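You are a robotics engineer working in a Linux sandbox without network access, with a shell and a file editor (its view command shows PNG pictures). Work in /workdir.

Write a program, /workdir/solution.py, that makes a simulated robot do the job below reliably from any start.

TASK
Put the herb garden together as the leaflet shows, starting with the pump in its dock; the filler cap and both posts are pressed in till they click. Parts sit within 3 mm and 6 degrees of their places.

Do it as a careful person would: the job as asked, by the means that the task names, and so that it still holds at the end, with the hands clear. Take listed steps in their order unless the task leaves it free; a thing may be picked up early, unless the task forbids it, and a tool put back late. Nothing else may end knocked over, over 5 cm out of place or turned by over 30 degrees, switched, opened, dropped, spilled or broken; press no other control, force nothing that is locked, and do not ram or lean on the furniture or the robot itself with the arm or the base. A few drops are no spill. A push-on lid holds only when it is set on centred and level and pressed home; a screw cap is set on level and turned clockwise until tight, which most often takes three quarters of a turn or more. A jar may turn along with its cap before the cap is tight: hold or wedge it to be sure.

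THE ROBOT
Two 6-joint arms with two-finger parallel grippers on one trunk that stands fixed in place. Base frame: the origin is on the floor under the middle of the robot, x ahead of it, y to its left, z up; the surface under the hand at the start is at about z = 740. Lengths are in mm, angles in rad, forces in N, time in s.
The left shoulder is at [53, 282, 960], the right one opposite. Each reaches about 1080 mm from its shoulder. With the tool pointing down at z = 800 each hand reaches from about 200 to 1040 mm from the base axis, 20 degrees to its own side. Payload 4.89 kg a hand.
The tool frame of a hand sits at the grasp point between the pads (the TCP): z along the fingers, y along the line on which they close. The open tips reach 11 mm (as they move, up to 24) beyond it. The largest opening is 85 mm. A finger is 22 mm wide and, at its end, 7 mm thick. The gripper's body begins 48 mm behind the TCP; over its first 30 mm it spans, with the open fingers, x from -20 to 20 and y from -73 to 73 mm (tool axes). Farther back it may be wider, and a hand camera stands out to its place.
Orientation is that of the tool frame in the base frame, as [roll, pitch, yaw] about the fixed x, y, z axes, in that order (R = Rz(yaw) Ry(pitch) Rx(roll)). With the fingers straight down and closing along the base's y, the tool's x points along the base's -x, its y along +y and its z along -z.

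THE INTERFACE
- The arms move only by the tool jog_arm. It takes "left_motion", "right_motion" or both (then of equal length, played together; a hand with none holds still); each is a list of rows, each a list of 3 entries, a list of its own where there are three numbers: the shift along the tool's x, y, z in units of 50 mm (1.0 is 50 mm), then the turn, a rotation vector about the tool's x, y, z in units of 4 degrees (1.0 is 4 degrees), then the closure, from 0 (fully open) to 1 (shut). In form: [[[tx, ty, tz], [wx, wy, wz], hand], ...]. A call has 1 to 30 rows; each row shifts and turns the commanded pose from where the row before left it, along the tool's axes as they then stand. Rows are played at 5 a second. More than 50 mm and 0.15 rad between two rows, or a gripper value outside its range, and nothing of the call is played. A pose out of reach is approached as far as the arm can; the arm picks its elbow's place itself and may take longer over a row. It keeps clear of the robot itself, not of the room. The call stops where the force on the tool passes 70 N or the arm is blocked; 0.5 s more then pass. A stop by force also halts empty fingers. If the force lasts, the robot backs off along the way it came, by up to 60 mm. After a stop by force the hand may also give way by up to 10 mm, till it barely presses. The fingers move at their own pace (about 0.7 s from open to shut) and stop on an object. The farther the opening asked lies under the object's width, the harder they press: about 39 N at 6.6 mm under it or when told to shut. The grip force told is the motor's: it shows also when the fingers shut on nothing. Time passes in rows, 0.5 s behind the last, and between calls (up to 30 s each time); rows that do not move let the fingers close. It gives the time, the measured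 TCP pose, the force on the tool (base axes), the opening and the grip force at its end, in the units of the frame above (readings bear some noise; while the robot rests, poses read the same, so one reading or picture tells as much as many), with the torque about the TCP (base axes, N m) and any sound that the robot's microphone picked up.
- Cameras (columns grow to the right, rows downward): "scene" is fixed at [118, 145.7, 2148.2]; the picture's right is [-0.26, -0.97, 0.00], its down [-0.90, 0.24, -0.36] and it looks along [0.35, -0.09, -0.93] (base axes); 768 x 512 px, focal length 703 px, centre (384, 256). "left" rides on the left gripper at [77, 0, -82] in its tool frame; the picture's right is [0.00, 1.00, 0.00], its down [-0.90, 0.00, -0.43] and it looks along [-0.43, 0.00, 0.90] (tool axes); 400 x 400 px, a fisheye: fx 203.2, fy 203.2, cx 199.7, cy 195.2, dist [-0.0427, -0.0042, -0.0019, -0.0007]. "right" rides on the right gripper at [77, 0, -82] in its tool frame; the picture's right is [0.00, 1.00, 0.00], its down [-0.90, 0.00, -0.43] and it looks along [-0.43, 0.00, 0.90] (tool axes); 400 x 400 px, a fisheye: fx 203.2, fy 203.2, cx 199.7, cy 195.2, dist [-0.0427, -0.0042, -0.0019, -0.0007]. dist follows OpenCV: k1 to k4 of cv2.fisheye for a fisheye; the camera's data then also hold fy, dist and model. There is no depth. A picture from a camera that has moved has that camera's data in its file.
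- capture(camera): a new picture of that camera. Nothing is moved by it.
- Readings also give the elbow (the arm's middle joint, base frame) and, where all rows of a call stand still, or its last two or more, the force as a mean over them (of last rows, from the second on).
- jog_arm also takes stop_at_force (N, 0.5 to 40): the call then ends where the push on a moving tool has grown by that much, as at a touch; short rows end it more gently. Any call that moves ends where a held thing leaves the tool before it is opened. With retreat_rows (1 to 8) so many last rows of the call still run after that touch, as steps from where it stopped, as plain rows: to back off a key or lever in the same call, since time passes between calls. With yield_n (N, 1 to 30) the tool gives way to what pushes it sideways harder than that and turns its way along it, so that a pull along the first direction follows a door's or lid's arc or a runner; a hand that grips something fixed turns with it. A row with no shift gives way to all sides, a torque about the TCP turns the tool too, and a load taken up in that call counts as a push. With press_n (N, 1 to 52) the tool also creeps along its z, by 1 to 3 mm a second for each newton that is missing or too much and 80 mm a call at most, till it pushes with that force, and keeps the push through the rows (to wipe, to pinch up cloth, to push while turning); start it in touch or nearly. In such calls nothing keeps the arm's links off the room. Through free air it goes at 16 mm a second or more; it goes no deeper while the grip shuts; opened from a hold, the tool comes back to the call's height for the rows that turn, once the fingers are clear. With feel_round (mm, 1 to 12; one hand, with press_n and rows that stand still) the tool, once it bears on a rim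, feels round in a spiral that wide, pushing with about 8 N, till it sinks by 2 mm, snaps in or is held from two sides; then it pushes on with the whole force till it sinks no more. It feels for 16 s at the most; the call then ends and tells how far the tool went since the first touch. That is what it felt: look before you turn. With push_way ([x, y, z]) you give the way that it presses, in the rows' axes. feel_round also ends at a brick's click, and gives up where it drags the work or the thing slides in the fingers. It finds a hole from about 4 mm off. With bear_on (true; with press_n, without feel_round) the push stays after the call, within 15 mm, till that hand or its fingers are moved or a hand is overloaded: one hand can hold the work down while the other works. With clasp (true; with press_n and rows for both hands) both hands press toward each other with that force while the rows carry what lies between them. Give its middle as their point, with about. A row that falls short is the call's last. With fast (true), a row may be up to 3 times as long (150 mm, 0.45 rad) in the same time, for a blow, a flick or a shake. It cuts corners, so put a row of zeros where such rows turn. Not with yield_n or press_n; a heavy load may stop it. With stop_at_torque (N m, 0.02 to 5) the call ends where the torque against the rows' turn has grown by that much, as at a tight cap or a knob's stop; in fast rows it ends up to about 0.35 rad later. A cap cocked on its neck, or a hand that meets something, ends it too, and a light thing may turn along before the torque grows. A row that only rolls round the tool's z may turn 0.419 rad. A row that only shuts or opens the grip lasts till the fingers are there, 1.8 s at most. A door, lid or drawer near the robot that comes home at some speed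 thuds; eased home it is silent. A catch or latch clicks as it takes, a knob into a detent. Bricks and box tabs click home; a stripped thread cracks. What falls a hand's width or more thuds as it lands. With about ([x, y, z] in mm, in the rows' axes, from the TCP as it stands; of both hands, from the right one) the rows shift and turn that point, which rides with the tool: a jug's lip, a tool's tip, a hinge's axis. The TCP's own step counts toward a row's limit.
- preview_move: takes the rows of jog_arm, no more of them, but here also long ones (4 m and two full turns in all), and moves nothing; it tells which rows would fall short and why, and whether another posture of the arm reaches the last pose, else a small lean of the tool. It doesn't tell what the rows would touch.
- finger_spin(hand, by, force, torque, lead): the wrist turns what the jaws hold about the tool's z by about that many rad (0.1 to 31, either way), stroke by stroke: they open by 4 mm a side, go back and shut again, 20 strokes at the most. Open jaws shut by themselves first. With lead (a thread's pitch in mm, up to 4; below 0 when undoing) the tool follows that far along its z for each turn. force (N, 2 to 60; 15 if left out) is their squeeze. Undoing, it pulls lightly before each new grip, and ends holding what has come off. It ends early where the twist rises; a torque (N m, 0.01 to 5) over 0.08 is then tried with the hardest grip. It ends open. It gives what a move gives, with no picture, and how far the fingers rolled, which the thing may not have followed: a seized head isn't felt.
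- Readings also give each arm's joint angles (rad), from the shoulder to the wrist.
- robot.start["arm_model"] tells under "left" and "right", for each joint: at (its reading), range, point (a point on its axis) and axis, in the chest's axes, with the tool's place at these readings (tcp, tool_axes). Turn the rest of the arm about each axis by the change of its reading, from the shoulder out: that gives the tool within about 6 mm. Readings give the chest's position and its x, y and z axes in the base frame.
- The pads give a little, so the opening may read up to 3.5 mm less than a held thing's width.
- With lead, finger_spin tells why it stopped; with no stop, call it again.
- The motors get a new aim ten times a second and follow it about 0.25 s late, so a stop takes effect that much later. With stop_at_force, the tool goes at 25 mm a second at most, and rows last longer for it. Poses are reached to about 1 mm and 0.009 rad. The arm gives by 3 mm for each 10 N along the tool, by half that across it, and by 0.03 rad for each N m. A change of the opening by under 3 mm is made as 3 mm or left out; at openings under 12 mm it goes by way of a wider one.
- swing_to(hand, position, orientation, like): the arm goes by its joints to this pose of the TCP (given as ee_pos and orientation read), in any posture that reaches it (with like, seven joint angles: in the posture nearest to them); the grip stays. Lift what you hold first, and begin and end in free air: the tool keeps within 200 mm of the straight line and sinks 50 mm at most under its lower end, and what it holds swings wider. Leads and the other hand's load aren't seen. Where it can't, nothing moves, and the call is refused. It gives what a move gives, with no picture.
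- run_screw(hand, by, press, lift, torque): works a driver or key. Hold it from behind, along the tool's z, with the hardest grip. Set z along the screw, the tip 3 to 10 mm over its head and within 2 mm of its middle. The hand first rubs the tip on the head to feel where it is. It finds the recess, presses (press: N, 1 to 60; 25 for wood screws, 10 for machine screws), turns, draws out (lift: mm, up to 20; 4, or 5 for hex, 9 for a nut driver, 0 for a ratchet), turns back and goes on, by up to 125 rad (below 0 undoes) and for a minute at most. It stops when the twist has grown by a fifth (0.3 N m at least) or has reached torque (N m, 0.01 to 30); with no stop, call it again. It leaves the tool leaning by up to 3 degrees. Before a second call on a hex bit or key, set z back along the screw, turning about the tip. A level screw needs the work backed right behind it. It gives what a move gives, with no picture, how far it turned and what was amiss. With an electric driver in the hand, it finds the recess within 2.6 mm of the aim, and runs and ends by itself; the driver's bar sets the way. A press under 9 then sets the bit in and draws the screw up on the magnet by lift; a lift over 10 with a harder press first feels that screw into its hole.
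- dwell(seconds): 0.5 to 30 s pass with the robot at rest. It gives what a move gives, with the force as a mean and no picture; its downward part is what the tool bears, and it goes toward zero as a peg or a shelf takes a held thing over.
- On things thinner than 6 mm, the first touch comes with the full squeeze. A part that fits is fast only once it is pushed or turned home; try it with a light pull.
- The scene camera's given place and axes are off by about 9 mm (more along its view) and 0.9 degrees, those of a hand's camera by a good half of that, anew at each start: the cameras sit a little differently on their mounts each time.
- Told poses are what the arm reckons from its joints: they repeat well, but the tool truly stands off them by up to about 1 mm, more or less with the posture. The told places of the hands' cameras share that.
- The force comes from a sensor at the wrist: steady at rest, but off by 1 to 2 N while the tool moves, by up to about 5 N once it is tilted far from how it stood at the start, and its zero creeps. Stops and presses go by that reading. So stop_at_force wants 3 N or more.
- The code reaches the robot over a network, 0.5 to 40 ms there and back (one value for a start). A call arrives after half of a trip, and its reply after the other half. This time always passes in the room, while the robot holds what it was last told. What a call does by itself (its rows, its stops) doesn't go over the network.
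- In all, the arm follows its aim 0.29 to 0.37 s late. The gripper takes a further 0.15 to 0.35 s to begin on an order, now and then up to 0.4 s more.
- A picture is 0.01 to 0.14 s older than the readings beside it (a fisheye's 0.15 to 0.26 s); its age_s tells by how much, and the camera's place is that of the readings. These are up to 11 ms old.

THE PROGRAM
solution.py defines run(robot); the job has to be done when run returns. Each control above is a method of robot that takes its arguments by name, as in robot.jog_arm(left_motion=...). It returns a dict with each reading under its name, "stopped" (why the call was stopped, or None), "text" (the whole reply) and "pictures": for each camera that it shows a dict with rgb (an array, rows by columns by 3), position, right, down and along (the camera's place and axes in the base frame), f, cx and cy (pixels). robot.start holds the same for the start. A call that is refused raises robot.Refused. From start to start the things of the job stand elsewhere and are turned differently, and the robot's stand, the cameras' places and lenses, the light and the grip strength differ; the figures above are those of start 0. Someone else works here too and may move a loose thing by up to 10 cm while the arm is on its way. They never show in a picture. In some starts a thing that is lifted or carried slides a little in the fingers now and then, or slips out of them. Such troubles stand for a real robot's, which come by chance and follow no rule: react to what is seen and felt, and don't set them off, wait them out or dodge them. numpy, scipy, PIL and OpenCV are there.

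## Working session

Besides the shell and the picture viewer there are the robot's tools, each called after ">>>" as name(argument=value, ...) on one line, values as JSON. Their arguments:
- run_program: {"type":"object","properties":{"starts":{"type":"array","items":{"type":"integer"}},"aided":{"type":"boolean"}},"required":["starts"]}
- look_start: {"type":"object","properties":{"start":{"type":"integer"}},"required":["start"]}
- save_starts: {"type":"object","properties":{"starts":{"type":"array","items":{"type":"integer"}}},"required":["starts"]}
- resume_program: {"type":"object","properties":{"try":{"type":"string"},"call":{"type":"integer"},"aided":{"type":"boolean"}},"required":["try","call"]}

Start 0 reads:
t: 0.0
left_ee_pos: [602.2, 258.0, 1012.9]
left_orientation: [-3.141, 0.0, 3.141]
left_force: [0.0, 0.0, 0.0]
left_wrist_torque: [0.0, 0.0, 0.0]
left_grip_width: 85.1
left_grasp_force: 0.1
left_joint angles: [0.052, 0.183, 0.0, 1.707, 1.89, 1.571, 0.052]
left_elbow: [137.0, 409.0, 1378.1]
right_ee_pos: [715.7, -277.8, 994.0]
right_orientation: [-3.141, 0.0, 3.141]
right_force: [0.0, 0.0, 0.0]
right_wrist_torque: [0.0, 0.0, 0.0]
right_grip_width: 85.1
right_grasp_force: 0.1
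right_joint angles: [0.012, 0.44, 0.0, 1.412, 1.852, 1.571, 0.012]
right_elbow: [241.0, -411.1, 1345.0]
chest position: [-0.1, 0.1, 959.9]
chest axes: [[1.0, 0.0, 0.0], [0.0, 1.0, 0.0], [0.0, 0.0, 1.0]]
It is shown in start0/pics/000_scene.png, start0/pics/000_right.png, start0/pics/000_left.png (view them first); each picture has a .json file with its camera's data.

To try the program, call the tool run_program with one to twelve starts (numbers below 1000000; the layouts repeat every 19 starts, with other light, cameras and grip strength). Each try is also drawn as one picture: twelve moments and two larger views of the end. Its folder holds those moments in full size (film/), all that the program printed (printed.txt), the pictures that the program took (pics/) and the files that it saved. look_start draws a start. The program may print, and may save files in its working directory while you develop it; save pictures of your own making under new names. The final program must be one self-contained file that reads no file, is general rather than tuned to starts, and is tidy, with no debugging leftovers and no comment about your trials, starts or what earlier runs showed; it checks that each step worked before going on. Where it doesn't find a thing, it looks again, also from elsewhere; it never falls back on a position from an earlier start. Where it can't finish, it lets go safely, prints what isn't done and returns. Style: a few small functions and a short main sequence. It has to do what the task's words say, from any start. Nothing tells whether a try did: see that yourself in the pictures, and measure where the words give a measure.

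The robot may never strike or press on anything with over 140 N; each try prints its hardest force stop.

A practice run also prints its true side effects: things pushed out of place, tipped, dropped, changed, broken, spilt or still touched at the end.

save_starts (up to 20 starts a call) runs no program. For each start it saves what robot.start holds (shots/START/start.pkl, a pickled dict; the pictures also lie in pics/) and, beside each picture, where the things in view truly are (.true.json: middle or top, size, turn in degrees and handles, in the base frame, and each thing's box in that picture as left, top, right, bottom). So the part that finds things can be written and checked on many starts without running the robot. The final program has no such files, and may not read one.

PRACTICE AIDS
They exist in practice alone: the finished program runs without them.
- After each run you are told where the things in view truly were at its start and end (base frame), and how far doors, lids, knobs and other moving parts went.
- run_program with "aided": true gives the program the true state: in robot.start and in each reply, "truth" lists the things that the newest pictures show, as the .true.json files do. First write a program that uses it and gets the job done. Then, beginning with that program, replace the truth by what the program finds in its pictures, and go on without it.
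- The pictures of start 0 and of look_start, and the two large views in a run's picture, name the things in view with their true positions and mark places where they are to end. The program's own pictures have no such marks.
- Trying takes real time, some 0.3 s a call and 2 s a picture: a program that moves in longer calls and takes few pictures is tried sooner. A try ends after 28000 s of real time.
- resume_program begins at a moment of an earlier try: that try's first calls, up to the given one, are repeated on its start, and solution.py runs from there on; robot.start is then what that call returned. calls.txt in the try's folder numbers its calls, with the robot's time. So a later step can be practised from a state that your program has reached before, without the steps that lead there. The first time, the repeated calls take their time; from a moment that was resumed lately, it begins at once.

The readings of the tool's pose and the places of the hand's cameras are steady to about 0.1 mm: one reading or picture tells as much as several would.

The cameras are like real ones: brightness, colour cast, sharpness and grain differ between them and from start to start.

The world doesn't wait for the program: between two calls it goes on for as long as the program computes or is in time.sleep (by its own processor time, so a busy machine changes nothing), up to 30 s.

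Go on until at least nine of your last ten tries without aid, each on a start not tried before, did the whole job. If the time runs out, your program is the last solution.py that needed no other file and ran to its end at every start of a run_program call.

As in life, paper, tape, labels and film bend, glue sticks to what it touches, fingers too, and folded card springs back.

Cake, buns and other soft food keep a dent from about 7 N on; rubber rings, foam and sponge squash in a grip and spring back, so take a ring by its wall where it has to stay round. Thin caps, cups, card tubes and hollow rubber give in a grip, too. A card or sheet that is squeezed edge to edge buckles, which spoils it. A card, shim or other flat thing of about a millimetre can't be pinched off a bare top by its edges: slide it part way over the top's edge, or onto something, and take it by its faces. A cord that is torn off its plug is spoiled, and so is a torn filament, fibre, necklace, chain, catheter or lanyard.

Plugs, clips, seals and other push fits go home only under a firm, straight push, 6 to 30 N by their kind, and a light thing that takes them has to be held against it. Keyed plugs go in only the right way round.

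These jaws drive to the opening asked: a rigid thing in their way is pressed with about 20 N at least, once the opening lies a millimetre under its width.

```bash
cd /workdir; ls -laR . | head -50; cat start0/pics/*.json
```

```text
.:
total 16
drwxr-xr-x  4 agent agent 4096 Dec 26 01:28 .
drwxr-xr-x 22 root  root  4096 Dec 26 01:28 ..
drwxr-xr-x  2 agent agent 4096 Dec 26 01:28 pics
drwxr-xr-x  3 agent agent 4096 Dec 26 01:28 start0

./pics:
total 8
drwxr-xr-x 2 agent agent 4096 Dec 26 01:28 .
drwxr-xr-x 4 agent agent 4096 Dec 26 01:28 ..

./start0:
total 12
drwxr-xr-x 3 agent agent 4096 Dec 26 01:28 .
drwxr-xr-x 4 agent agent 4096 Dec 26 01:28 ..
drwxr-xr-x 2 agent agent 4096 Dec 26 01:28 pics

./start0/pics:
total 1080
drwxr-xr-x 2 agent agent   4096 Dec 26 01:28 .
drwxr-xr-x 3 agent agent   4096 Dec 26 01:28 ..
-rw-r--r-- 1 agent agent    272 Jan  1  1970 000_left.json
-rw-r--r-- 1 agent agent 236087 Jan  1  1970 000_left.png
-rw-r--r-- 1 agent agent    273 Jan  1  1970 000_right.json
-rw-r--r-- 1 agent agent 217462 Jan  1  1970 000_right.png
-rw-r--r-- 1 agent agent    197 Jan  1  1970 000_scene.json
-rw-r--r-- 1 agent agent 624363 Jan  1  1970 000_scene.png
{"position": [524.4, 258.5, 1093.7], "right": [-0.0022, 1.0, 0.0017], "down": [0.9025, 0.0013, 0.4307], "along": [0.4307, 0.0024, -0.9025], "f": 203.2, "cx": 199.7, "cy": 195.2, "fy": 203.2, "dist": [-0.0427, -0.0042, -0.0019, -0.0007], "model": "fisheye", "age_s": 0.245}{"position": [638.7, -278.6, 1074.7], "right": [-0.0011, 1.0, 0.0009], "down": [0.9024, 0.0005, 0.4308], "along": [0.4308, 0.0012, -0.9024], "f": 203.2, "cx": 199.7, "cy": 195.2, "fy": 203.2, "dist": [-0.0427, -0.0042, -0.0019, -0.0007], "model": "fisheye", "age_s": 0.173}{"position": [118.0, 145.7, 2148.2], "right": [-0.2609, -0.9654, 0.0], "down":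 [-0.9013, 0.2436, -0.3582], "along": [0.3458, -0.0935, -0.9337], "f": 703.4, "cx": 384.0, "cy": 256.0, "age_s": 0.045}
```

View /workdir/start0/pics/000_scene.png

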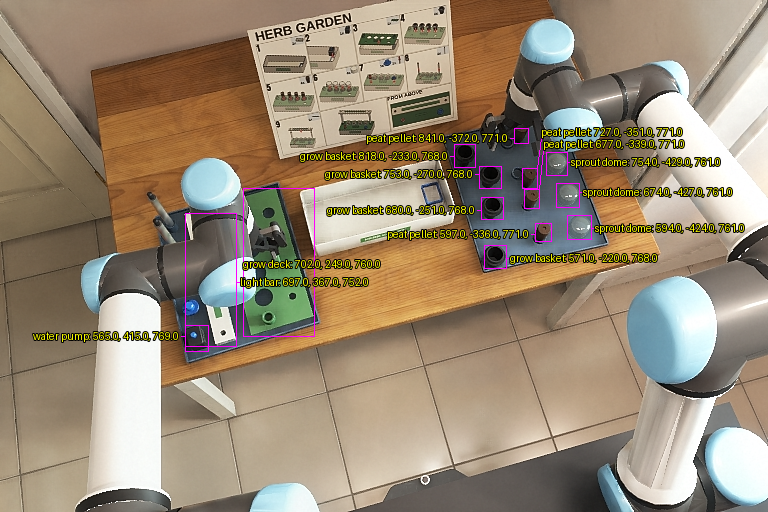

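View /workdir/start0/pics/000_right.png

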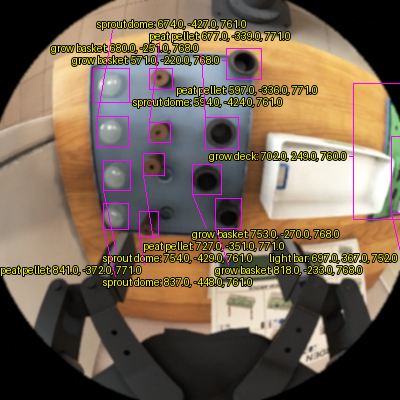

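View /workdir/start0/pics/000_left.png

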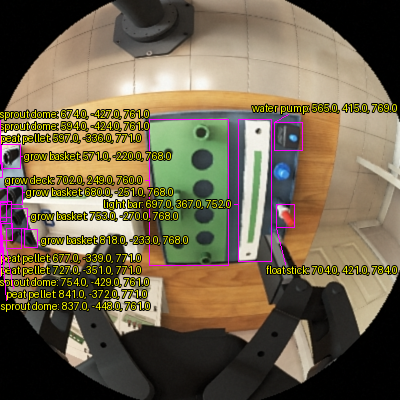

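>>> save_starts(starts=[0,1,2,3,4,5,6,7,8,9,10,11,12,13,14,15,16,17,18])

```text
shots/0: start.pkl, pics/000_scene.true.json, pics/000_right.true.json, pics/000_left.true.json
shots/1: start.pkl, pics/000_scene.true.json, pics/000_right.true.json, pics/000_left.true.json
shots/2: start.pkl, pics/000_scene.true.json, pics/000_right.true.json, pics/000_left.true.json
shots/3: start.pkl, pics/000_scene.true.json, pics/000_right.true.json, pics/000_left.true.json
shots/4: start.pkl, pics/000_scene.true.json, pics/000_right.true.json, pics/000_left.true.json
shots/5: start.pkl, pics/000_scene.true.json, pics/000_right.true.json, pics/000_left.true.json
shots/6: start.pkl, pics/000_scene.true.json, pics/000_right.true.json, pics/000_left.true.json
shots/7: start.pkl, pics/000_scene.true.json, pics/000_right.true.json, pics/000_left.true.json
shots/8: start.pkl, pics/000_scene.true.json, pics/000_right.true.json, pics/000_left.true.json
shots/9: start.pkl, pics/000_scene.true.json, pics/000_right.true.json, pics/000_left.true.json
shots/10: start.pkl, pics/000_scene.true.json, pics/000_right.true.json, pics/000_left.true.json
shots/11: start.pkl, pics/000_scene.true.json, pics/000_right.true.json, pics/000_left.true.json
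shots/12: start.pkl, pics/000_scene.true.json, pics/000_right.true.json, pics/000_left.true.json
shots/13: start.pkl, pics/000_scene.true.json, pics/000_right.true.json, pics/000_left.true.json
shots/14: start.pkl, pics/000_scene.true.json, pics/000_right.true.json, pics/000_left.true.json
shots/15: start.pkl, pics/000_scene.true.json, pics/000_right.true.json, pics/000_left.true.json
shots/16: start.pkl, pics/000_scene.true.json, pics/000_right.true.json, pics/000_left.true.json
shots/17: start.pkl, pics/000_scene.true.json, pics/000_right.true.json, pics/000_left.true.json
shots/18: start.pkl, pics/000_scene.true.json, pics/000_right.true.json, pics/000_left.true.json
```

```bash
cd /workdir; ls -R shots | head -30; ls pics | head; nproc; free -g; python3 -c "import cv2, scipy, numpy, sys; print(cv2.__version__, scipy.__version__, numpy.__version__, sys.version)"; pip list 2>/dev/null
```

```text
shots:
0
1
10
11
12
13
14
15
16
17
18
2
3
4
5
6
7
8
9

shots/0:
pics
start.pkl

shots/0/pics:
000_left.json
000_left.png
000_left.true.json
000_right.json
2
               total        used        free      shared  buff/cache   available
Mem:               3           0           3           0           0           3
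Swap:              0           0           0
4.12.0 1.16.1 2.3.5 3.13.15 (main, Aug  5 2026, 12:25:43) [GCC 15.3.0]
```

```bash
cd /workdir; for c in scene left right; do echo $c; python3 -c "
import json
d=json.load(open('shots/0/pics/000_$c.true.json'))
print(type(d))
if isinstance(d,dict):
    for k,v in d.items():
        if isinstance(v,list):
            print(k)
            for x in v: print('  ',x)
        else: print(k,v)
else:
    for x in d: print(x)
"; done; python3 -c "
import pickle
d=pickle.load(open('shots/0/start.pkl','rb'))
for k,v in d.items():
    if k=='pictures':
        for c,p in v.items(): print(c,{a:(b if a!='rgb' else b.shape) for a,b in p.items()})
    else: print(k,v)
"
```

```text
scene
<class 'dict'>
time_s 0.0
things
   {'name': 'water pump', 'centre': [565.0, 415.0, 769.0], 'size': [40.0, 30.0, 50.0], 'yaw': 3.0, 'tilt': 0, 'foot_top_z': [744.0, 794.0], 'box': [185, 325, 208, 351]}
   {'name': 'grow deck', 'centre': [702.0, 249.0, 760.0], 'size': [310.0, 132.0, 32.0], 'yaw': 3.0, 'tilt': 0, 'foot_top_z': [744.0, 776.0], 'box': [243, 188, 314, 336]}
   {'name': 'grow basket', 'centre': [571.0, -220.0, 768.0], 'size': [42.0, 42.0, 48.0], 'yaw': 114.0, 'tilt': 0, 'foot_top_z': [744.0, 791.0], 'box': [484, 245, 506, 268]}
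   {'name': 'peat pellet', 'centre': [597.0, -336.0, 771.0], 'size': [27.0, 27.0, 54.0], 'yaw': -92.0, 'tilt': 0, 'foot_top_z': [744.0, 798.0], 'box': [535, 223, 551, 241]}
   {'name': 'sprout dome', 'centre': [594.0, -424.0, 761.0], 'size': [46.0, 46.0, 35.0], 'yaw': -92.0, 'tilt': 0, 'foot_top_z': [744.0, 779.0], 'box': [567, 215, 591, 239]}
   {'name': 'grow basket', 'centre': [680.0, -251.0, 768.0], 'size': [42.0, 42.0, 48.0], 'yaw': -92.0, 'tilt': 0, 'foot_top_z': [744.0, 791.0], 'box': [481, 197, 503, 219]}
   {'name': 'peat pellet', 'centre': [677.0, -339.0, 771.0], 'size': [27.0, 27.0, 54.0], 'yaw': -92.0, 'tilt': 0, 'foot_top_z': [744.0, 798.0], 'box': [524, 189, 539, 208]}
   {'name': 'sprout dome', 'centre': [674.0, -427.0, 761.0], 'size': [46.0, 46.0, 35.0], 'yaw': -92.0, 'tilt': 0, 'foot_top_z': [744.0, 779.0], 'box': [556, 183, 579, 207]}
   {'name': 'grow basket', 'centre': [753.0, -270.0, 768.0], 'size': [42.0, 42.0, 48.0], 'yaw': 92.0, 'tilt': 0, 'foot_top_z': [744.0, 791.0], 'box': [479, 166, 501, 188]}
   {'name': 'peat pellet', 'centre': [727.0, -351.0, 771.0], 'size': [27.0, 27.0, 54.0], 'yaw': 152.0, 'tilt': 0, 'foot_top_z': [744.0, 798.0], 'box': [522, 168, 537, 188]}
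   {'name': 'sprout dome', 'centre': [754.0, -429.0, 761.0], 'size': [46.0, 46.0, 35.0], 'yaw': -92.0, 'tilt': 0, 'foot_top_z': [744.0, 779.0], 'box': [546, 152, 567, 175]}
   {'name': 'grow basket', 'centre': [818.0, -233.0, 768.0], 'size': [42.0, 42.0, 48.0], 'yaw': -51.0, 'tilt': 0, 'foot_top_z': [744.0, 791.0], 'box': [454, 144, 475, 167]}
   {'name': 'peat pellet', 'centre': [841.0, -372.0, 771.0], 'size': [27.0, 27.0, 54.0], 'yaw': -104.0, 'tilt': 0, 'foot_top_z': [744.0, 798.0], 'box': [514, 128, 528, 143]}
   {'name': 'sprout dome', 'centre': [837.0, -448.0, 761.0], 'size': [46.0, 46.0, 35.0], 'yaw': -111.0, 'tilt': 0, 'foot_top_z': [744.0, 779.0]}
   {'name': 'float stick', 'centre': [704.0, 421.0, 784.0], 'size': [22.0, 22.0, 81.0], 'yaw': -87.0, 'tilt': 0, 'foot_top_z': [744.0, 825.0]}
   {'name': 'light bar', 'centre': [697.0, 367.0, 752.0], 'size': [304.0, 40.0, 16.0], 'yaw': 3.0, 'tilt': 0, 'foot_top_z': [744.0, 760.0], 'box': [185, 213, 236, 346]}
left
<class 'dict'>
time_s 0.0
things
   {'name': 'water pump', 'centre': [565.0, 415.0, 769.0], 'size': [40.0, 30.0, 50.0], 'yaw': 3.0, 'tilt': 0, 'foot_top_z': [744.0, 794.0], 'box': [274, 122, 302, 150]}
   {'name': 'grow deck', 'centre': [702.0, 249.0, 760.0], 'size': [310.0, 132.0, 32.0], 'yaw': 3.0, 'tilt': 0, 'foot_top_z': [744.0, 776.0], 'box': [149, 119, 228, 265]}
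   {'name': 'grow basket', 'centre': [571.0, -220.0, 768.0], 'size': [42.0, 42.0, 48.0], 'yaw': 114.0, 'tilt': 0, 'foot_top_z': [744.0, 791.0], 'box': [1, 144, 20, 168]}
   {'name': 'peat pellet', 'centre': [597.0, -336.0, 771.0], 'size': [27.0, 27.0, 54.0], 'yaw': -92.0, 'tilt': 0, 'foot_top_z': [744.0, 798.0], 'box': [-11, 163, 2, 177]}
   {'name': 'sprout dome', 'centre': [594.0, -424.0, 761.0], 'size': [46.0, 46.0, 35.0], 'yaw': -92.0, 'tilt': 0, 'foot_top_z': [744.0, 779.0], 'box': [-15, 160, -6, 177]}
   {'name': 'grow basket', 'centre': [680.0, -251.0, 768.0], 'size': [42.0, 42.0, 48.0], 'yaw': -92.0, 'tilt': 0, 'foot_top_z': [744.0, 791.0], 'box': [7, 186, 22, 204]}
   {'name': 'peat pellet', 'centre': [677.0, -339.0, 771.0], 'size': [27.0, 27.0, 54.0], 'yaw': -92.0, 'tilt': 0, 'foot_top_z': [744.0, 798.0], 'box': [-5, 188, 7, 202]}
   {'name': 'sprout dome', 'centre': [674.0, -427.0, 761.0], 'size': [46.0, 46.0, 35.0], 'yaw': -92.0, 'tilt': 0, 'foot_top_z': [744.0, 779.0], 'box': [-11, 183, -1, 199]}
   {'name': 'grow basket', 'centre': [753.0, -270.0, 768.0], 'size': [42.0, 42.0, 48.0], 'yaw': 92.0, 'tilt': 0, 'foot_top_z': [744.0, 791.0], 'box': [11, 208, 27, 228]}
   {'name': 'peat pellet', 'centre': [727.0, -351.0, 771.0], 'size': [27.0, 27.0, 54.0], 'yaw': 152.0, 'tilt': 0, 'foot_top_z': [744.0, 798.0], 'box': [-2, 201, 11, 217]}
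   {'name': 'sprout dome', 'centre': [754.0, -429.0, 761.0], 'size': [46.0, 46.0, 35.0], 'yaw': -92.0, 'tilt': 0, 'foot_top_z': [744.0, 779.0], 'box': [-5, 204, 6, 221]}
   {'name': 'grow basket', 'centre': [818.0, -233.0, 768.0], 'size': [42.0, 42.0, 48.0], 'yaw': -51.0, 'tilt': 0, 'foot_top_z': [744.0, 791.0], 'box': [24, 229, 37, 247]}
   {'name': 'peat pellet', 'centre': [841.0, -372.0, 771.0], 'size': [27.0, 27.0, 54.0], 'yaw': -104.0, 'tilt': 0, 'foot_top_z': [744.0, 798.0], 'box': [6, 228, 21, 248]}
   {'name': 'sprout dome', 'centre': [837.0, -448.0, 761.0], 'size': [46.0, 46.0, 35.0], 'yaw': -111.0, 'tilt': 0, 'foot_top_z': [744.0, 779.0], 'box': [1, 223, 12, 240]}
   {'name': 'float stick', 'centre': [704.0, 421.0, 784.0], 'size': [22.0, 22.0, 81.0], 'yaw': -87.0, 'tilt': 0, 'foot_top_z': [744.0, 825.0], 'box': [276, 204, 294, 227]}
   {'name': 'light bar', 'centre': [697.0, 367.0, 752.0], 'size': [304.0, 40.0, 16.0], 'yaw': 3.0, 'tilt': 0, 'foot_top_z': [744.0, 760.0], 'box': [238, 119, 271, 261]}
right
<class 'dict'>
time_s 0.0
things
   {'name': 'water pump', 'centre': [565.0, 415.0, 769.0], 'size': [40.0, 30.0, 50.0], 'yaw': 3.0, 'tilt': 0, 'foot_top_z': [744.0, 794.0]}
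   {'name': 'grow deck', 'centre': [702.0, 249.0, 760.0], 'size': [310.0, 132.0, 32.0], 'yaw': 3.0, 'tilt': 0, 'foot_top_z': [744.0, 776.0], 'box': [353, 83, 414, 219]}
   {'name': 'grow basket', 'centre': [571.0, -220.0, 768.0], 'size': [42.0, 42.0, 48.0], 'yaw': 114.0, 'tilt': 0, 'foot_top_z': [744.0, 791.0], 'box': [226, 48, 261, 79]}
   {'name': 'peat pellet', 'centre': [597.0, -336.0, 771.0], 'size': [27.0, 27.0, 54.0], 'yaw': -92.0, 'tilt': 0, 'foot_top_z': [744.0, 798.0], 'box': [149, 68, 172, 89]}
   {'name': 'sprout dome', 'centre': [594.0, -424.0, 761.0], 'size': [46.0, 46.0, 35.0], 'yaw': -92.0, 'tilt': 0, 'foot_top_z': [744.0, 779.0], 'box': [93, 68, 129, 102]}
   {'name': 'grow basket', 'centre': [680.0, -251.0, 768.0], 'size': [42.0, 42.0, 48.0], 'yaw': -92.0, 'tilt': 0, 'foot_top_z': [744.0, 791.0], 'box': [205, 117, 238, 149]}
   {'name': 'peat pellet', 'centre': [677.0, -339.0, 771.0], 'size': [27.0, 27.0, 54.0], 'yaw': -92.0, 'tilt': 0, 'foot_top_z': [744.0, 798.0], 'box': [149, 122, 170, 142]}
   {'name': 'sprout dome', 'centre': [674.0, -427.0, 761.0], 'size': [46.0, 46.0, 35.0], 'yaw': -92.0, 'tilt': 0, 'foot_top_z': [744.0, 779.0], 'box': [97, 116, 128, 147]}
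   {'name': 'grow basket', 'centre': [753.0, -270.0, 768.0], 'size': [42.0, 42.0, 48.0], 'yaw': 92.0, 'tilt': 0, 'foot_top_z': [744.0, 791.0], 'box': [192, 164, 221, 194]}
   {'name': 'peat pellet', 'centre': [727.0, -351.0, 771.0], 'size': [27.0, 27.0, 54.0], 'yaw': 152.0, 'tilt': 0, 'foot_top_z': [744.0, 798.0], 'box': [143, 153, 164, 175]}
   {'name': 'sprout dome', 'centre': [754.0, -429.0, 761.0], 'size': [46.0, 46.0, 35.0], 'yaw': -92.0, 'tilt': 0, 'foot_top_z': [744.0, 779.0], 'box': [103, 160, 130, 190]}
   {'name': 'grow basket', 'centre': [818.0, -233.0, 768.0], 'size': [42.0, 42.0, 48.0], 'yaw': -51.0, 'tilt': 0, 'foot_top_z': [744.0, 791.0], 'box': [215, 198, 241, 228]}
   {'name': 'peat pellet', 'centre': [841.0, -372.0, 771.0], 'size': [27.0, 27.0, 54.0], 'yaw': -104.0, 'tilt': 0, 'foot_top_z': [744.0, 798.0], 'box': [139, 211, 158, 236]}
   {'name': 'sprout dome', 'centre': [837.0, -448.0, 761.0], 'size': [46.0, 46.0, 35.0], 'yaw': -111.0, 'tilt': 0, 'foot_top_z': [744.0, 779.0], 'box': [103, 203, 128, 229]}
   {'name': 'float stick', 'centre': [704.0, 421.0, 784.0], 'size': [22.0, 22.0, 81.0], 'yaw': -87.0, 'tilt': 0, 'foot_top_z': [744.0, 825.0]}
   {'name': 'light bar', 'centre': [697.0, 367.0, 752.0], 'size': [304.0, 40.0, 16.0], 'yaw': 3.0, 'tilt': 0, 'foot_top_z': [744.0, 760.0], 'box': [391, 136, 414, 213]}
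stopped None
text t: 0.0
left_ee_pos: [602.2, 258.0, 1012.9]
left_orientation: [-3.141, 0.0, 3.141]
left_force: [0.0, 0.0, 0.0]
left_wrist_torque: [0.0, 0.0, 0.0]
left_grip_width: 85.1
left_grasp_force: 0.1
left_joint angles: [0.052, 0.183, 0.0, 1.707, 1.89, 1.571, 0.052]
left_elbow: [137.0, 409.0, 1378.1]
right_ee_pos: [715.7, -277.8, 994.0]
right_orientation: [-3.141, 0.0, 3.141]
right_force: [0.0, 0.0, 0.0]
right_wrist_torque: [0.0, 0.0, 0.0]
right_grip_width: 85.1
right_grasp_force: 0.1
right_joint angles: [0.012, 0.44, 0.0, 1.412, 1.852, 1.571, 0.012]
right_elbow: [241.0, -411.1, 1345.0]
chest position: [-0.1, 0.1, 959.9]
chest axes: [[1.0, 0.0, 0.0], [0.0, 1.0, 0.0], [0.0, 0.0, 1.0]]
t 0.0
left_ee_pos [602.2, 258.0, 1012.9]
left_orientation [-3.141, 0.0, 3.141]
left_force [0.0, 0.0, 0.0]
left_wrist_torque [0.0, 0.0, 0.0]
left_grip_width 85.1
left_grasp_force 0.1
left_joint angles [0.052, 0.183, 0.0, 1.707, 1.89, 1.571, 0.052]
left_elbow [137.0, 409.0, 1378.1]
right_ee_pos [715.7, -277.8, 994.0]
right_orientation [-3.141, 0.0, 3.141]
right_force [0.0, 0.0, 0.0]
right_wrist_torque [0.0, 0.0, 0.0]
right_grip_width 85.1
right_grasp_force 0.1
right_joint angles [0.012, 0.44, 0.0, 1.412, 1.852, 1.571, 0.012]
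right_elbow [241.0, -411.1, 1345.0]
chest position [-0.1, 0.1, 959.9]
chest axes [[1.0, 0.0, 0.0], [0.0, 1.0, 0.0], [0.0, 0.0, 1.0]]
scene {'position': array([ 118. ,  145.7, 2148.2]), 'right': array([-0.2609, -0.9654,  0.    ]), 'down': array([-0.9013,  0.2436, -0.3582]), 'along': array([ 0.3458, -0.0935, -0.9337]), 'f': 703.4, 'cx': 384.0, 'cy': 256.0, 'age_s': 0.045, 'rgb': (512, 768, 3)}
right {'position': array([ 638.7, -278.6, 1074.7]), 'right': array([-1.1e-03,  1.0e+00,  9.0e-04]), 'down': array([9.024e-01, 5.000e-04, 4.308e-01]), 'along': array([ 0.4308,  0.0012, -0.9024]), 'f': 203.2, 'cx': 199.7, 'cy': 195.2, 'fy': 203.2, 'dist': array([-0.0427, -0.0042, -0.0019, -0.0007]), 'model': 'fisheye', 'age_s': 0.173, 'rgb': (400, 400, 3)}
left {'position': array([ 524.4,  258.5, 1093.7]), 'right': array([-0.0022,  1.    ,  0.0017]), 'down': array([0.9025, 0.0013, 0.4307]), 'along': array([ 0.4307,  0.0024, -0.9025]), 'f': 203.2, 'cx': 199.7, 'cy': 195.2, 'fy': 203.2, 'dist': array([-0.0427, -0.0042, -0.0019, -0.0007]), 'model': 'fisheye', 'age_s': 0.245, 'rgb': (400, 400, 3)}
arm_model {'left': {'at': [0.05166, 0.18343, 0.0, 1.70676, 1.89019, 1.57167, 0.05253], 'range': [[-2.96706, 2.96706], [-1.65806, 1.95477], [0.0, 0.0], [0.03491, 2.86234], [-1.15192, 4.76475], [-2.96706, 2.96706], [-3.05433, 3.05433]], 'point': [[60.0, 420.0, 0.0], [52.9, 282.2, 0.0], [52.9, 282.2, 0.0], [137.0, 409.0, 417.9], [508.7, 389.7, 294.8], [502.2, 262.9, 294.8], [602.0, 257.8, 194.8]], 'axis': [[0.0, 0.0, -1.0], [0.0517, 0.9987, 0.0], [0.0, 0.0, 0.0], [0.0517, 0.9987, 0.0], [-0.0517, -0.9987, 0.0], [0.9987, -0.0517, 0.0001], [-0.0002, -0.0008, 1.0]], 'slides': [False, False, False, False, False, False, False], 'tcp': [602.1, 257.9, 52.8], 'tool_axes': [[-1.0, -0.0007, -0.0002], [-0.0007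, 1.0, 0.0008], [0.0002, 0.0008, -1.0]]}, 'right': {'at': [0.01257, 0.43912, 0.0, 1.41215, 1.85145, 1.57115, 0.01257], 'range': [[-2.96706, 2.96706], [-1.65806, 1.95477], [0.0, 0.0], [0.03491, 2.86234], [-1.15192, 4.76475], [-2.96706, 2.96706], [-3.05433, 3.05433]], 'point': [[60.0, -420.0, 0.0], [58.3, -282.0, 0.0], [58.3, -282.0, 0.0], [240.6, -410.7, 384.7], [617.2, -406.0, 276.2], [615.6, -279.0, 276.2], [715.6, -277.8, 176.2]], 'axis': [[0.0, 0.0, 1.0], [-0.0126, 0.9999, 0.0], [0.0, 0.0, 0.0], [-0.0126, 0.9999, 0.0], [0.0126, -0.9999, 0.0], [-0.9999, -0.0126, -0.0001], [0.0001, -0.0003, -1.0]], 'slides': [False, False, False, False, False, False, False], 'tcp': [715.7, -277.8, 34.1], 'tool_axes': [[-1.0, 0.0, -0.0001], [0.0, 1.0, -0.0003], [0.0001, -0.0003, -1.0]]}}
```

```bash
cd /workdir; mkdir -p tmp; python3 -c "
import cv2
im=cv2.imread('shots/0/pics/000_scene.png')
c=im[0:170,235:470]
cv2.imwrite('tmp/leaf.png',cv2.resize(c,None,fx=5,fy=5,interpolation=cv2.INTER_CUBIC))
c=im[90:380,130:670]
cv2.imwrite('tmp/tab.png',cv2.resize(c,None,fx=2.6,fy=2.6,interpolation=cv2.INTER_CUBIC))
"
```

```text
(no output)
```

View /workdir/tmp/leaf.png

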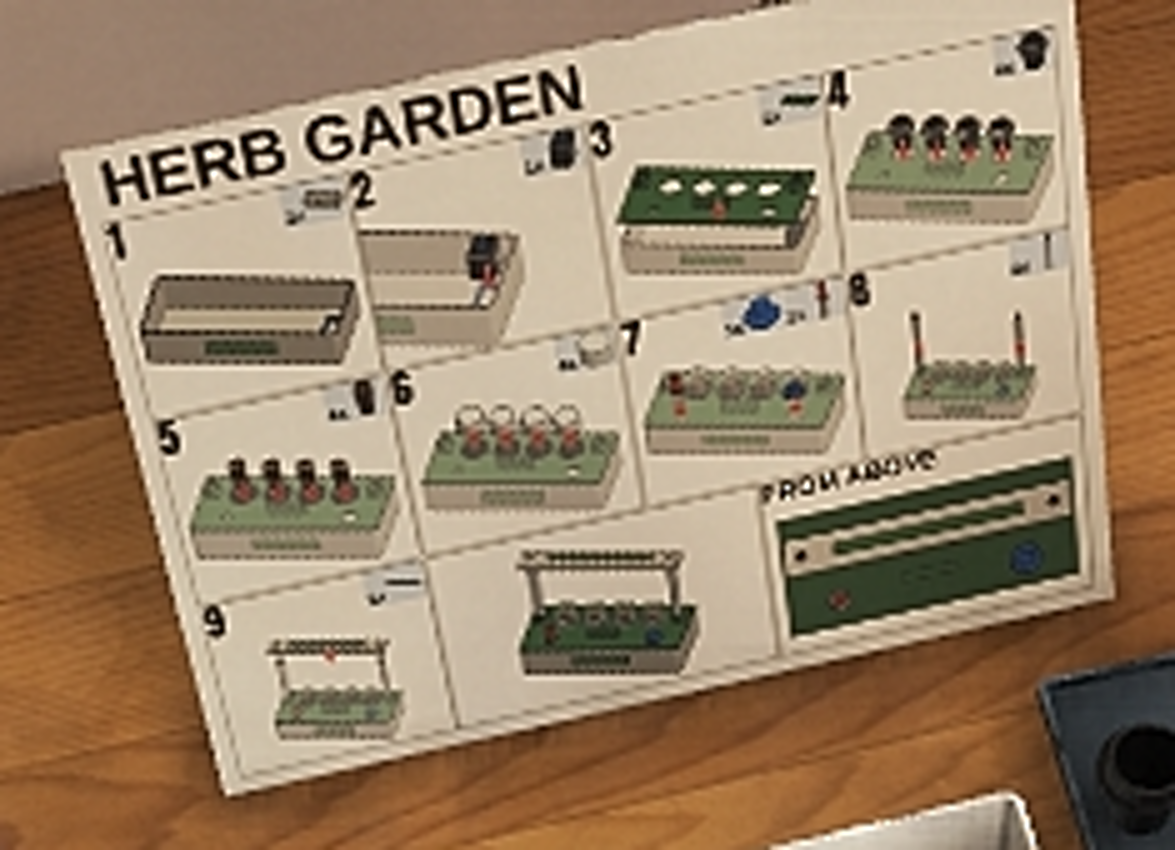

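View /workdir/tmp/tab.png

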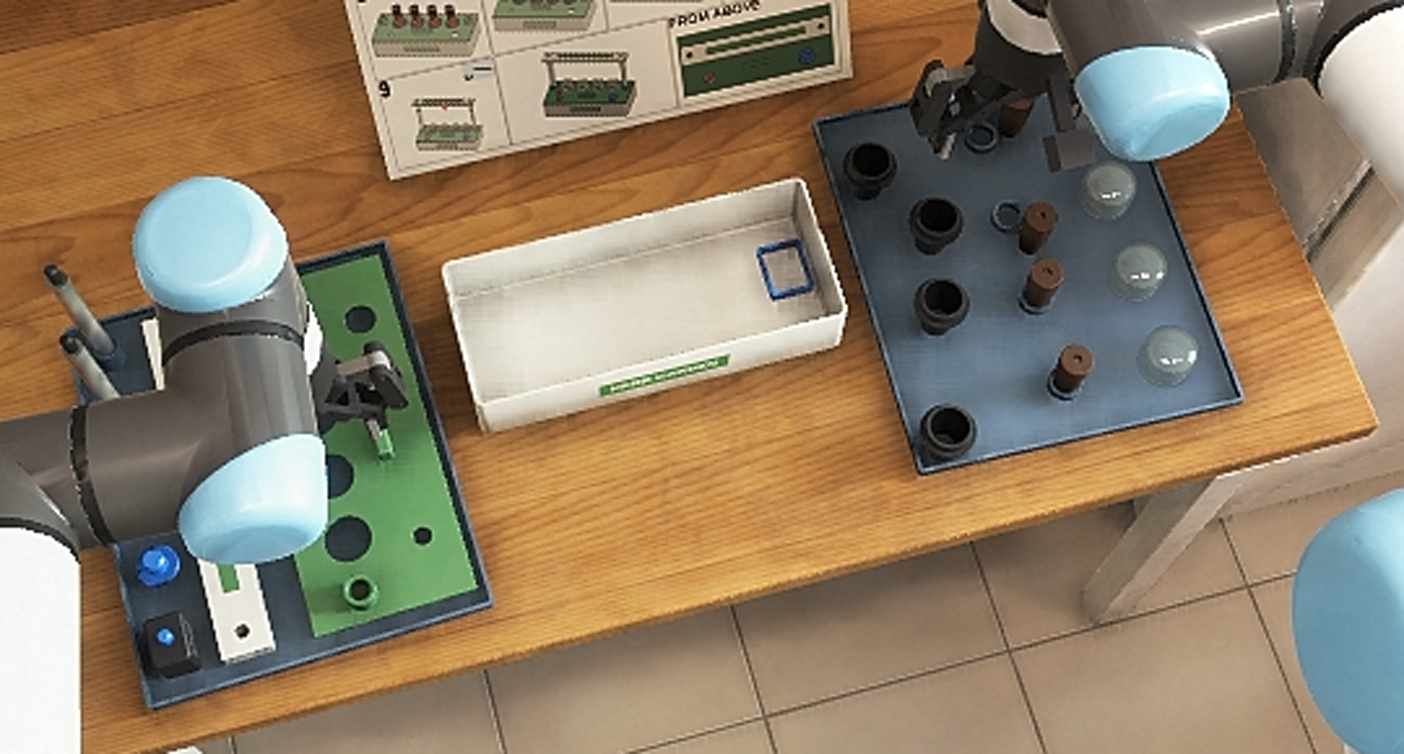

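```bash
cd /workdir; python3 -c "
import cv2, numpy as np
for k,rng in enumerate([range(0,6),range(6,12),range(12,18)]):
    ims=[]
    for s in rng:
        im=cv2.imread(f'shots/{s}/pics/000_scene.png')
        cv2.putText(im,str(s),(10,40),0,1.4,(0,0,255),3)
        ims.append(im)
    cv2.imwrite(f'tmp/all{k}.png',np.vstack([np.hstack(ims[i:i+2]) for i in (0,2,4)]))
"
python3 -c "
import json,pickle
for s in range(19):
    d=json.load(open(f'shots/{s}/pics/000_scene.true.json'))
    p=pickle.load(open(f'shots/{s}/start.pkl','rb'))
    print(s,p['left_ee_pos'],p['right_ee_pos'],p['chest position'],p['pictures']['scene']['position'],p['pictures']['scene']['f'],p['pictures']['left']['f'])
    for t in sorted(d['things'],key=lambda t:t['name']): print('   ',t['name'],t['centre'],t['size'],t['yaw'],{k:v for k,v in t.items() if k not in ('name','centre','size','yaw','box','tilt','foot_top_z')})
" > tmp/all.txt; grep -v "basket\|pellet\|dome" tmp/all.txt
```

```text
0 [602.2, 258.0, 1012.9] [715.7, -277.8, 994.0] [-0.1, 0.1, 959.9] [ 118.   145.7 2148.2] 703.4 203.2
    float stick [704.0, 421.0, 784.0] [22.0, 22.0, 81.0] -87.0 {}
    grow deck [702.0, 249.0, 760.0] [310.0, 132.0, 32.0] 3.0 {}
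    light bar [697.0, 367.0, 752.0] [304.0, 40.0, 16.0] 3.0 {}
    water pump [565.0, 415.0, 769.0] [40.0, 30.0, 50.0] 3.0 {}
1 [583.1, 209.6, 1001.0] [580.1, -321.3, 1083.9] [-0.0, 0.0, 960.1] [ 454.9  276.8 1834.7] 500.8 203.2
    float stick [856.0, 443.0, 784.0] [22.0, 22.0, 81.0] -6.0 {}
    grow deck [809.0, 271.0, 760.0] [310.0, 132.0, 32.0] -2.0 {}
    light bar [812.0, 390.0, 752.0] [304.0, 40.0, 16.0] -2.0 {}
    water pump [684.0, 447.0, 769.0] [40.0, 30.0, 50.0] -2.0 {}
2 [402.9, 586.8, 998.9] [573.6, -363.7, 1005.4] [-0.1, -0.1, 960.0] [ 516.4   39.9 1997. ] 546.2 203.2
    float stick [857.0, 370.0, 784.0] [22.0, 22.0, 81.0] -89.0 {}
    grow deck [851.0, 198.0, 760.0] [310.0, 132.0, 32.0] 1.0 {}
    light bar [848.0, 317.0, 752.0] [304.0, 40.0, 16.0] 1.0 {}
    water pump [717.0, 366.0, 769.0] [40.0, 30.0, 50.0] 1.0 {}
3 [542.9, 299.5, 1077.8] [598.5, -154.0, 1101.2] [0.0, 0.1, 959.9] [ 274.8 -651.  1459.9] 703.4 203.2
    float stick [722.0, 516.0, 784.0] [22.0, 22.0, 81.0] -89.0 {}
    grow deck [683.0, 352.0, 760.0] [310.0, 132.0, 32.0] -1.0 {}
    light bar [685.0, 471.0, 752.0] [304.0, 40.0, 16.0] -1.0 {}
    water pump [555.0, 526.0, 769.0] [40.0, 30.0, 50.0] -1.0 {}
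4 [541.3, 148.2, 1095.7] [569.3, -379.7, 1002.3] [-0.2, 0.1, 959.9] [ 509.8  -41.7 1900.2] 644.2 203.2
    float stick [770.0, 355.0, 784.0] [22.0, 22.0, 81.0] -113.0 {}
    grow deck [745.0, 177.0, 760.0] [310.0, 132.0, 32.0] 4.0 {}
    light bar [738.0, 295.0, 752.0] [304.0, 40.0, 16.0] 4.0 {}
    water pump [605.0, 340.0, 769.0] [40.0, 30.0, 50.0] 4.0 {}
5 [412.0, 580.8, 1127.5] [572.3, -246.5, 1069.4] [-0.0, -0.1, 960.1] [ 535.    67.7 2028.7] 518.5 203.2
    float stick [875.0, 386.0, 784.0] [22.0, 22.0, 81.0] -151.0 {}
    grow deck [855.0, 213.0, 760.0] [310.0, 132.0, 32.0] 5.0 {}
    light bar [844.0, 331.0, 752.0] [304.0, 40.0, 16.0] 5.0 {}
    water pump [710.0, 372.0, 769.0] [40.0, 30.0, 50.0] 5.0 {}
6 [644.6, 254.4, 1072.3] [565.2, -256.5, 1069.2] [0.2, 0.3, 960.2] [ 571.6  239.9 1839.5] 481.4 203.2
    float stick [864.0, 425.0, 784.0] [22.0, 22.0, 81.0] -85.0 {}
    grow deck [868.0, 253.0, 760.0] [310.0, 132.0, 32.0] 5.0 {}
    light bar [858.0, 372.0, 752.0] [304.0, 40.0, 16.0] 5.0 {}
    water pump [724.0, 414.0, 769.0] [40.0, 30.0, 50.0] 5.0 {}
7 [553.6, 86.7, 1044.3] [532.8, -408.6, 1095.9] [-0.0, 0.2, 960.0] [ 357.1  195.2 2179.8] 703.4 203.2
    float stick [777.0, 329.0, 784.0] [22.0, 22.0, 81.0] -77.0 {}
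    grow deck [766.0, 160.0, 760.0] [310.0, 132.0, 32.0] 9.0 {}
    light bar [748.0, 278.0, 752.0] [304.0, 40.0, 16.0] 9.0 {}
    water pump [612.0, 311.0, 769.0] [40.0, 30.0, 50.0] 9.0 {}
8 [615.9, 209.1, 1065.4] [619.2, -346.6, 1008.0] [0.1, -0.0, 960.1] [ 547.6  126.2 1897.9] 569.4 203.2
    float stick [820.0, 424.0, 784.0] [22.0, 22.0, 81.0] -90.0 {}
    grow deck [810.0, 252.0, 760.0] [310.0, 132.0, 32.0] 0.0 {}
    light bar [810.0, 371.0, 752.0] [304.0, 40.0, 16.0] 0.0 {}
    water pump [680.0, 424.0, 769.0] [40.0, 30.0, 50.0] 0.0 {}
9 [620.8, 193.8, 1090.0] [604.8, -311.2, 1000.5] [-0.0, -0.0, 959.9] [ 378.7 -505.2 2152. ] 571.6 203.2
    float stick [745.0, 401.0, 784.0] [22.0, 22.0, 81.0] -165.0 {}
    grow deck [750.0, 208.0, 760.0] [310.0, 132.0, 32.0] 3.0 {}
    light bar [744.0, 327.0, 752.0] [304.0, 40.0, 16.0] 3.0 {}
    water pump [612.0, 373.0, 769.0] [40.0, 30.0, 50.0] 3.0 {}
10 [535.8, 164.8, 1050.1] [637.9, -360.1, 1022.3] [0.0, -0.1, 959.9] [ 496.4  180.2 1854.7] 524.1 203.2
    float stick [831.0, 448.0, 784.0] [22.0, 22.0, 81.0] 47.0 {}
    grow deck [815.0, 258.0, 760.0] [310.0, 132.0, 32.0] 4.0 {}
    light bar [806.0, 376.0, 752.0] [304.0, 40.0, 16.0] 4.0 {}
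    water pump [672.0, 419.0, 769.0] [40.0, 30.0, 50.0] 4.0 {}
11 [617.2, 255.2, 1101.0] [645.4, -269.2, 1025.5] [0.1, -0.2, 959.9] [ 239.   -21.9 1826.5] 536.1 203.2
    float stick [692.0, 498.0, 784.0] [22.0, 22.0, 81.0] -112.0 {}
    grow deck [695.0, 328.0, 760.0] [310.0, 132.0, 32.0] -3.0 {}
    light bar [702.0, 447.0, 752.0] [304.0, 40.0, 16.0] -3.0 {}
    water pump [575.0, 507.0, 769.0] [40.0, 30.0, 50.0] -3.0 {}
12 [545.2, 131.1, 1020.4] [499.5, -375.0, 1003.2] [0.0, 0.1, 960.2] [ 421.3  101.  1841.1] 611.9 203.2
    float stick [819.0, 333.0, 784.0] [22.0, 22.0, 81.0] -96.0 {}
    grow deck [792.0, 163.0, 760.0] [310.0, 132.0, 32.0] -6.0 {}
    light bar [804.0, 282.0, 752.0] [304.0, 40.0, 16.0] -6.0 {}
    water pump [680.0, 348.0, 769.0] [40.0, 30.0, 50.0] -6.0 {}
13 [691.9, 228.1, 1005.2] [706.7, -316.6, 995.6] [0.2, -0.1, 960.0] [ 135.9 -776.  1418.4] 676.1 203.2
    float stick [712.0, 395.0, 784.0] [22.0, 22.0, 81.0] -92.0 {}
    grow deck [697.0, 223.0, 760.0] [310.0, 132.0, 32.0] -2.0 {}
    light bar [701.0, 342.0, 752.0] [304.0, 40.0, 16.0] -2.0 {}
    water pump [572.0, 399.0, 769.0] [40.0, 30.0, 50.0] -2.0 {}
14 [641.6, 160.3, 1045.2] [673.7, -376.8, 1057.2] [-0.1, 0.0, 960.2] [  145.5 -1179.6  1609.2] 703.4 203.2
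    float stick [734.0, 352.0, 784.0] [22.0, 22.0, 81.0] 17.0 {}
    grow deck [718.0, 163.0, 760.0] [310.0, 132.0, 32.0] 2.0 {}
    light bar [714.0, 282.0, 752.0] [304.0, 40.0, 16.0] 2.0 {}
    water pump [582.0, 330.0, 769.0] [40.0, 30.0, 50.0] 2.0 {}
15 [596.0, 190.4, 1091.3] [521.0, -206.3, 1099.2] [0.1, 0.0, 960.2] [ 507.3  104.7 1924.2] 679.3 203.2
    float stick [737.0, 442.0, 784.0] [22.0, 22.0, 81.0] -119.0 {}
    grow deck [750.0, 270.0, 760.0] [310.0, 132.0, 32.0] 1.0 {}
    light bar [748.0, 389.0, 752.0] [304.0, 40.0, 16.0] 1.0 {}
    water pump [618.0, 440.0, 769.0] [40.0, 30.0, 50.0] 1.0 {}
16 [657.3, 367.7, 1083.3] [603.1, -169.8, 1020.8] [-0.1, 0.1, 960.1] [ 445.1 -518.5 1667.8] 501.3 203.2
    float stick [719.0, 528.0, 784.0] [22.0, 22.0, 81.0] -89.0 {}
    grow deck [712.0, 356.0, 760.0] [310.0, 132.0, 32.0] 1.0 {}
    light bar [710.0, 475.0, 752.0] [304.0, 40.0, 16.0] 1.0 {}
    water pump [579.0, 525.0, 769.0] [40.0, 30.0, 50.0] 1.0 {}
17 [642.5, 284.0, 1010.9] [691.7, -410.3, 1057.5] [-0.0, 0.0, 960.2] [ 370.9 -129.7 1842.7] 454.3 203.2
    float stick [771.0, 444.0, 784.0] [22.0, 22.0, 81.0] -7.0 {}
    grow deck [762.0, 255.0, 760.0] [310.0, 132.0, 32.0] 2.0 {}
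    light bar [759.0, 373.0, 752.0] [304.0, 40.0, 16.0] 2.0 {}
    water pump [627.0, 423.0, 769.0] [40.0, 30.0, 50.0] 2.0 {}
18 [712.9, 331.3, 1022.5] [540.4, -148.4, 1037.4] [0.0, -0.1, 960.1] [ 512.9 -161.3 1876.8] 469.8 203.2
    float stick [760.0, 509.0, 784.0] [22.0, 22.0, 81.0] -91.0 {}
    grow deck [749.0, 337.0, 760.0] [310.0, 132.0, 32.0] -1.0 {}
    light bar [750.0, 456.0, 752.0] [304.0, 40.0, 16.0] -1.0 {}
    water pump [620.0, 511.0, 769.0] [40.0, 30.0, 50.0] -1.0 {}
```

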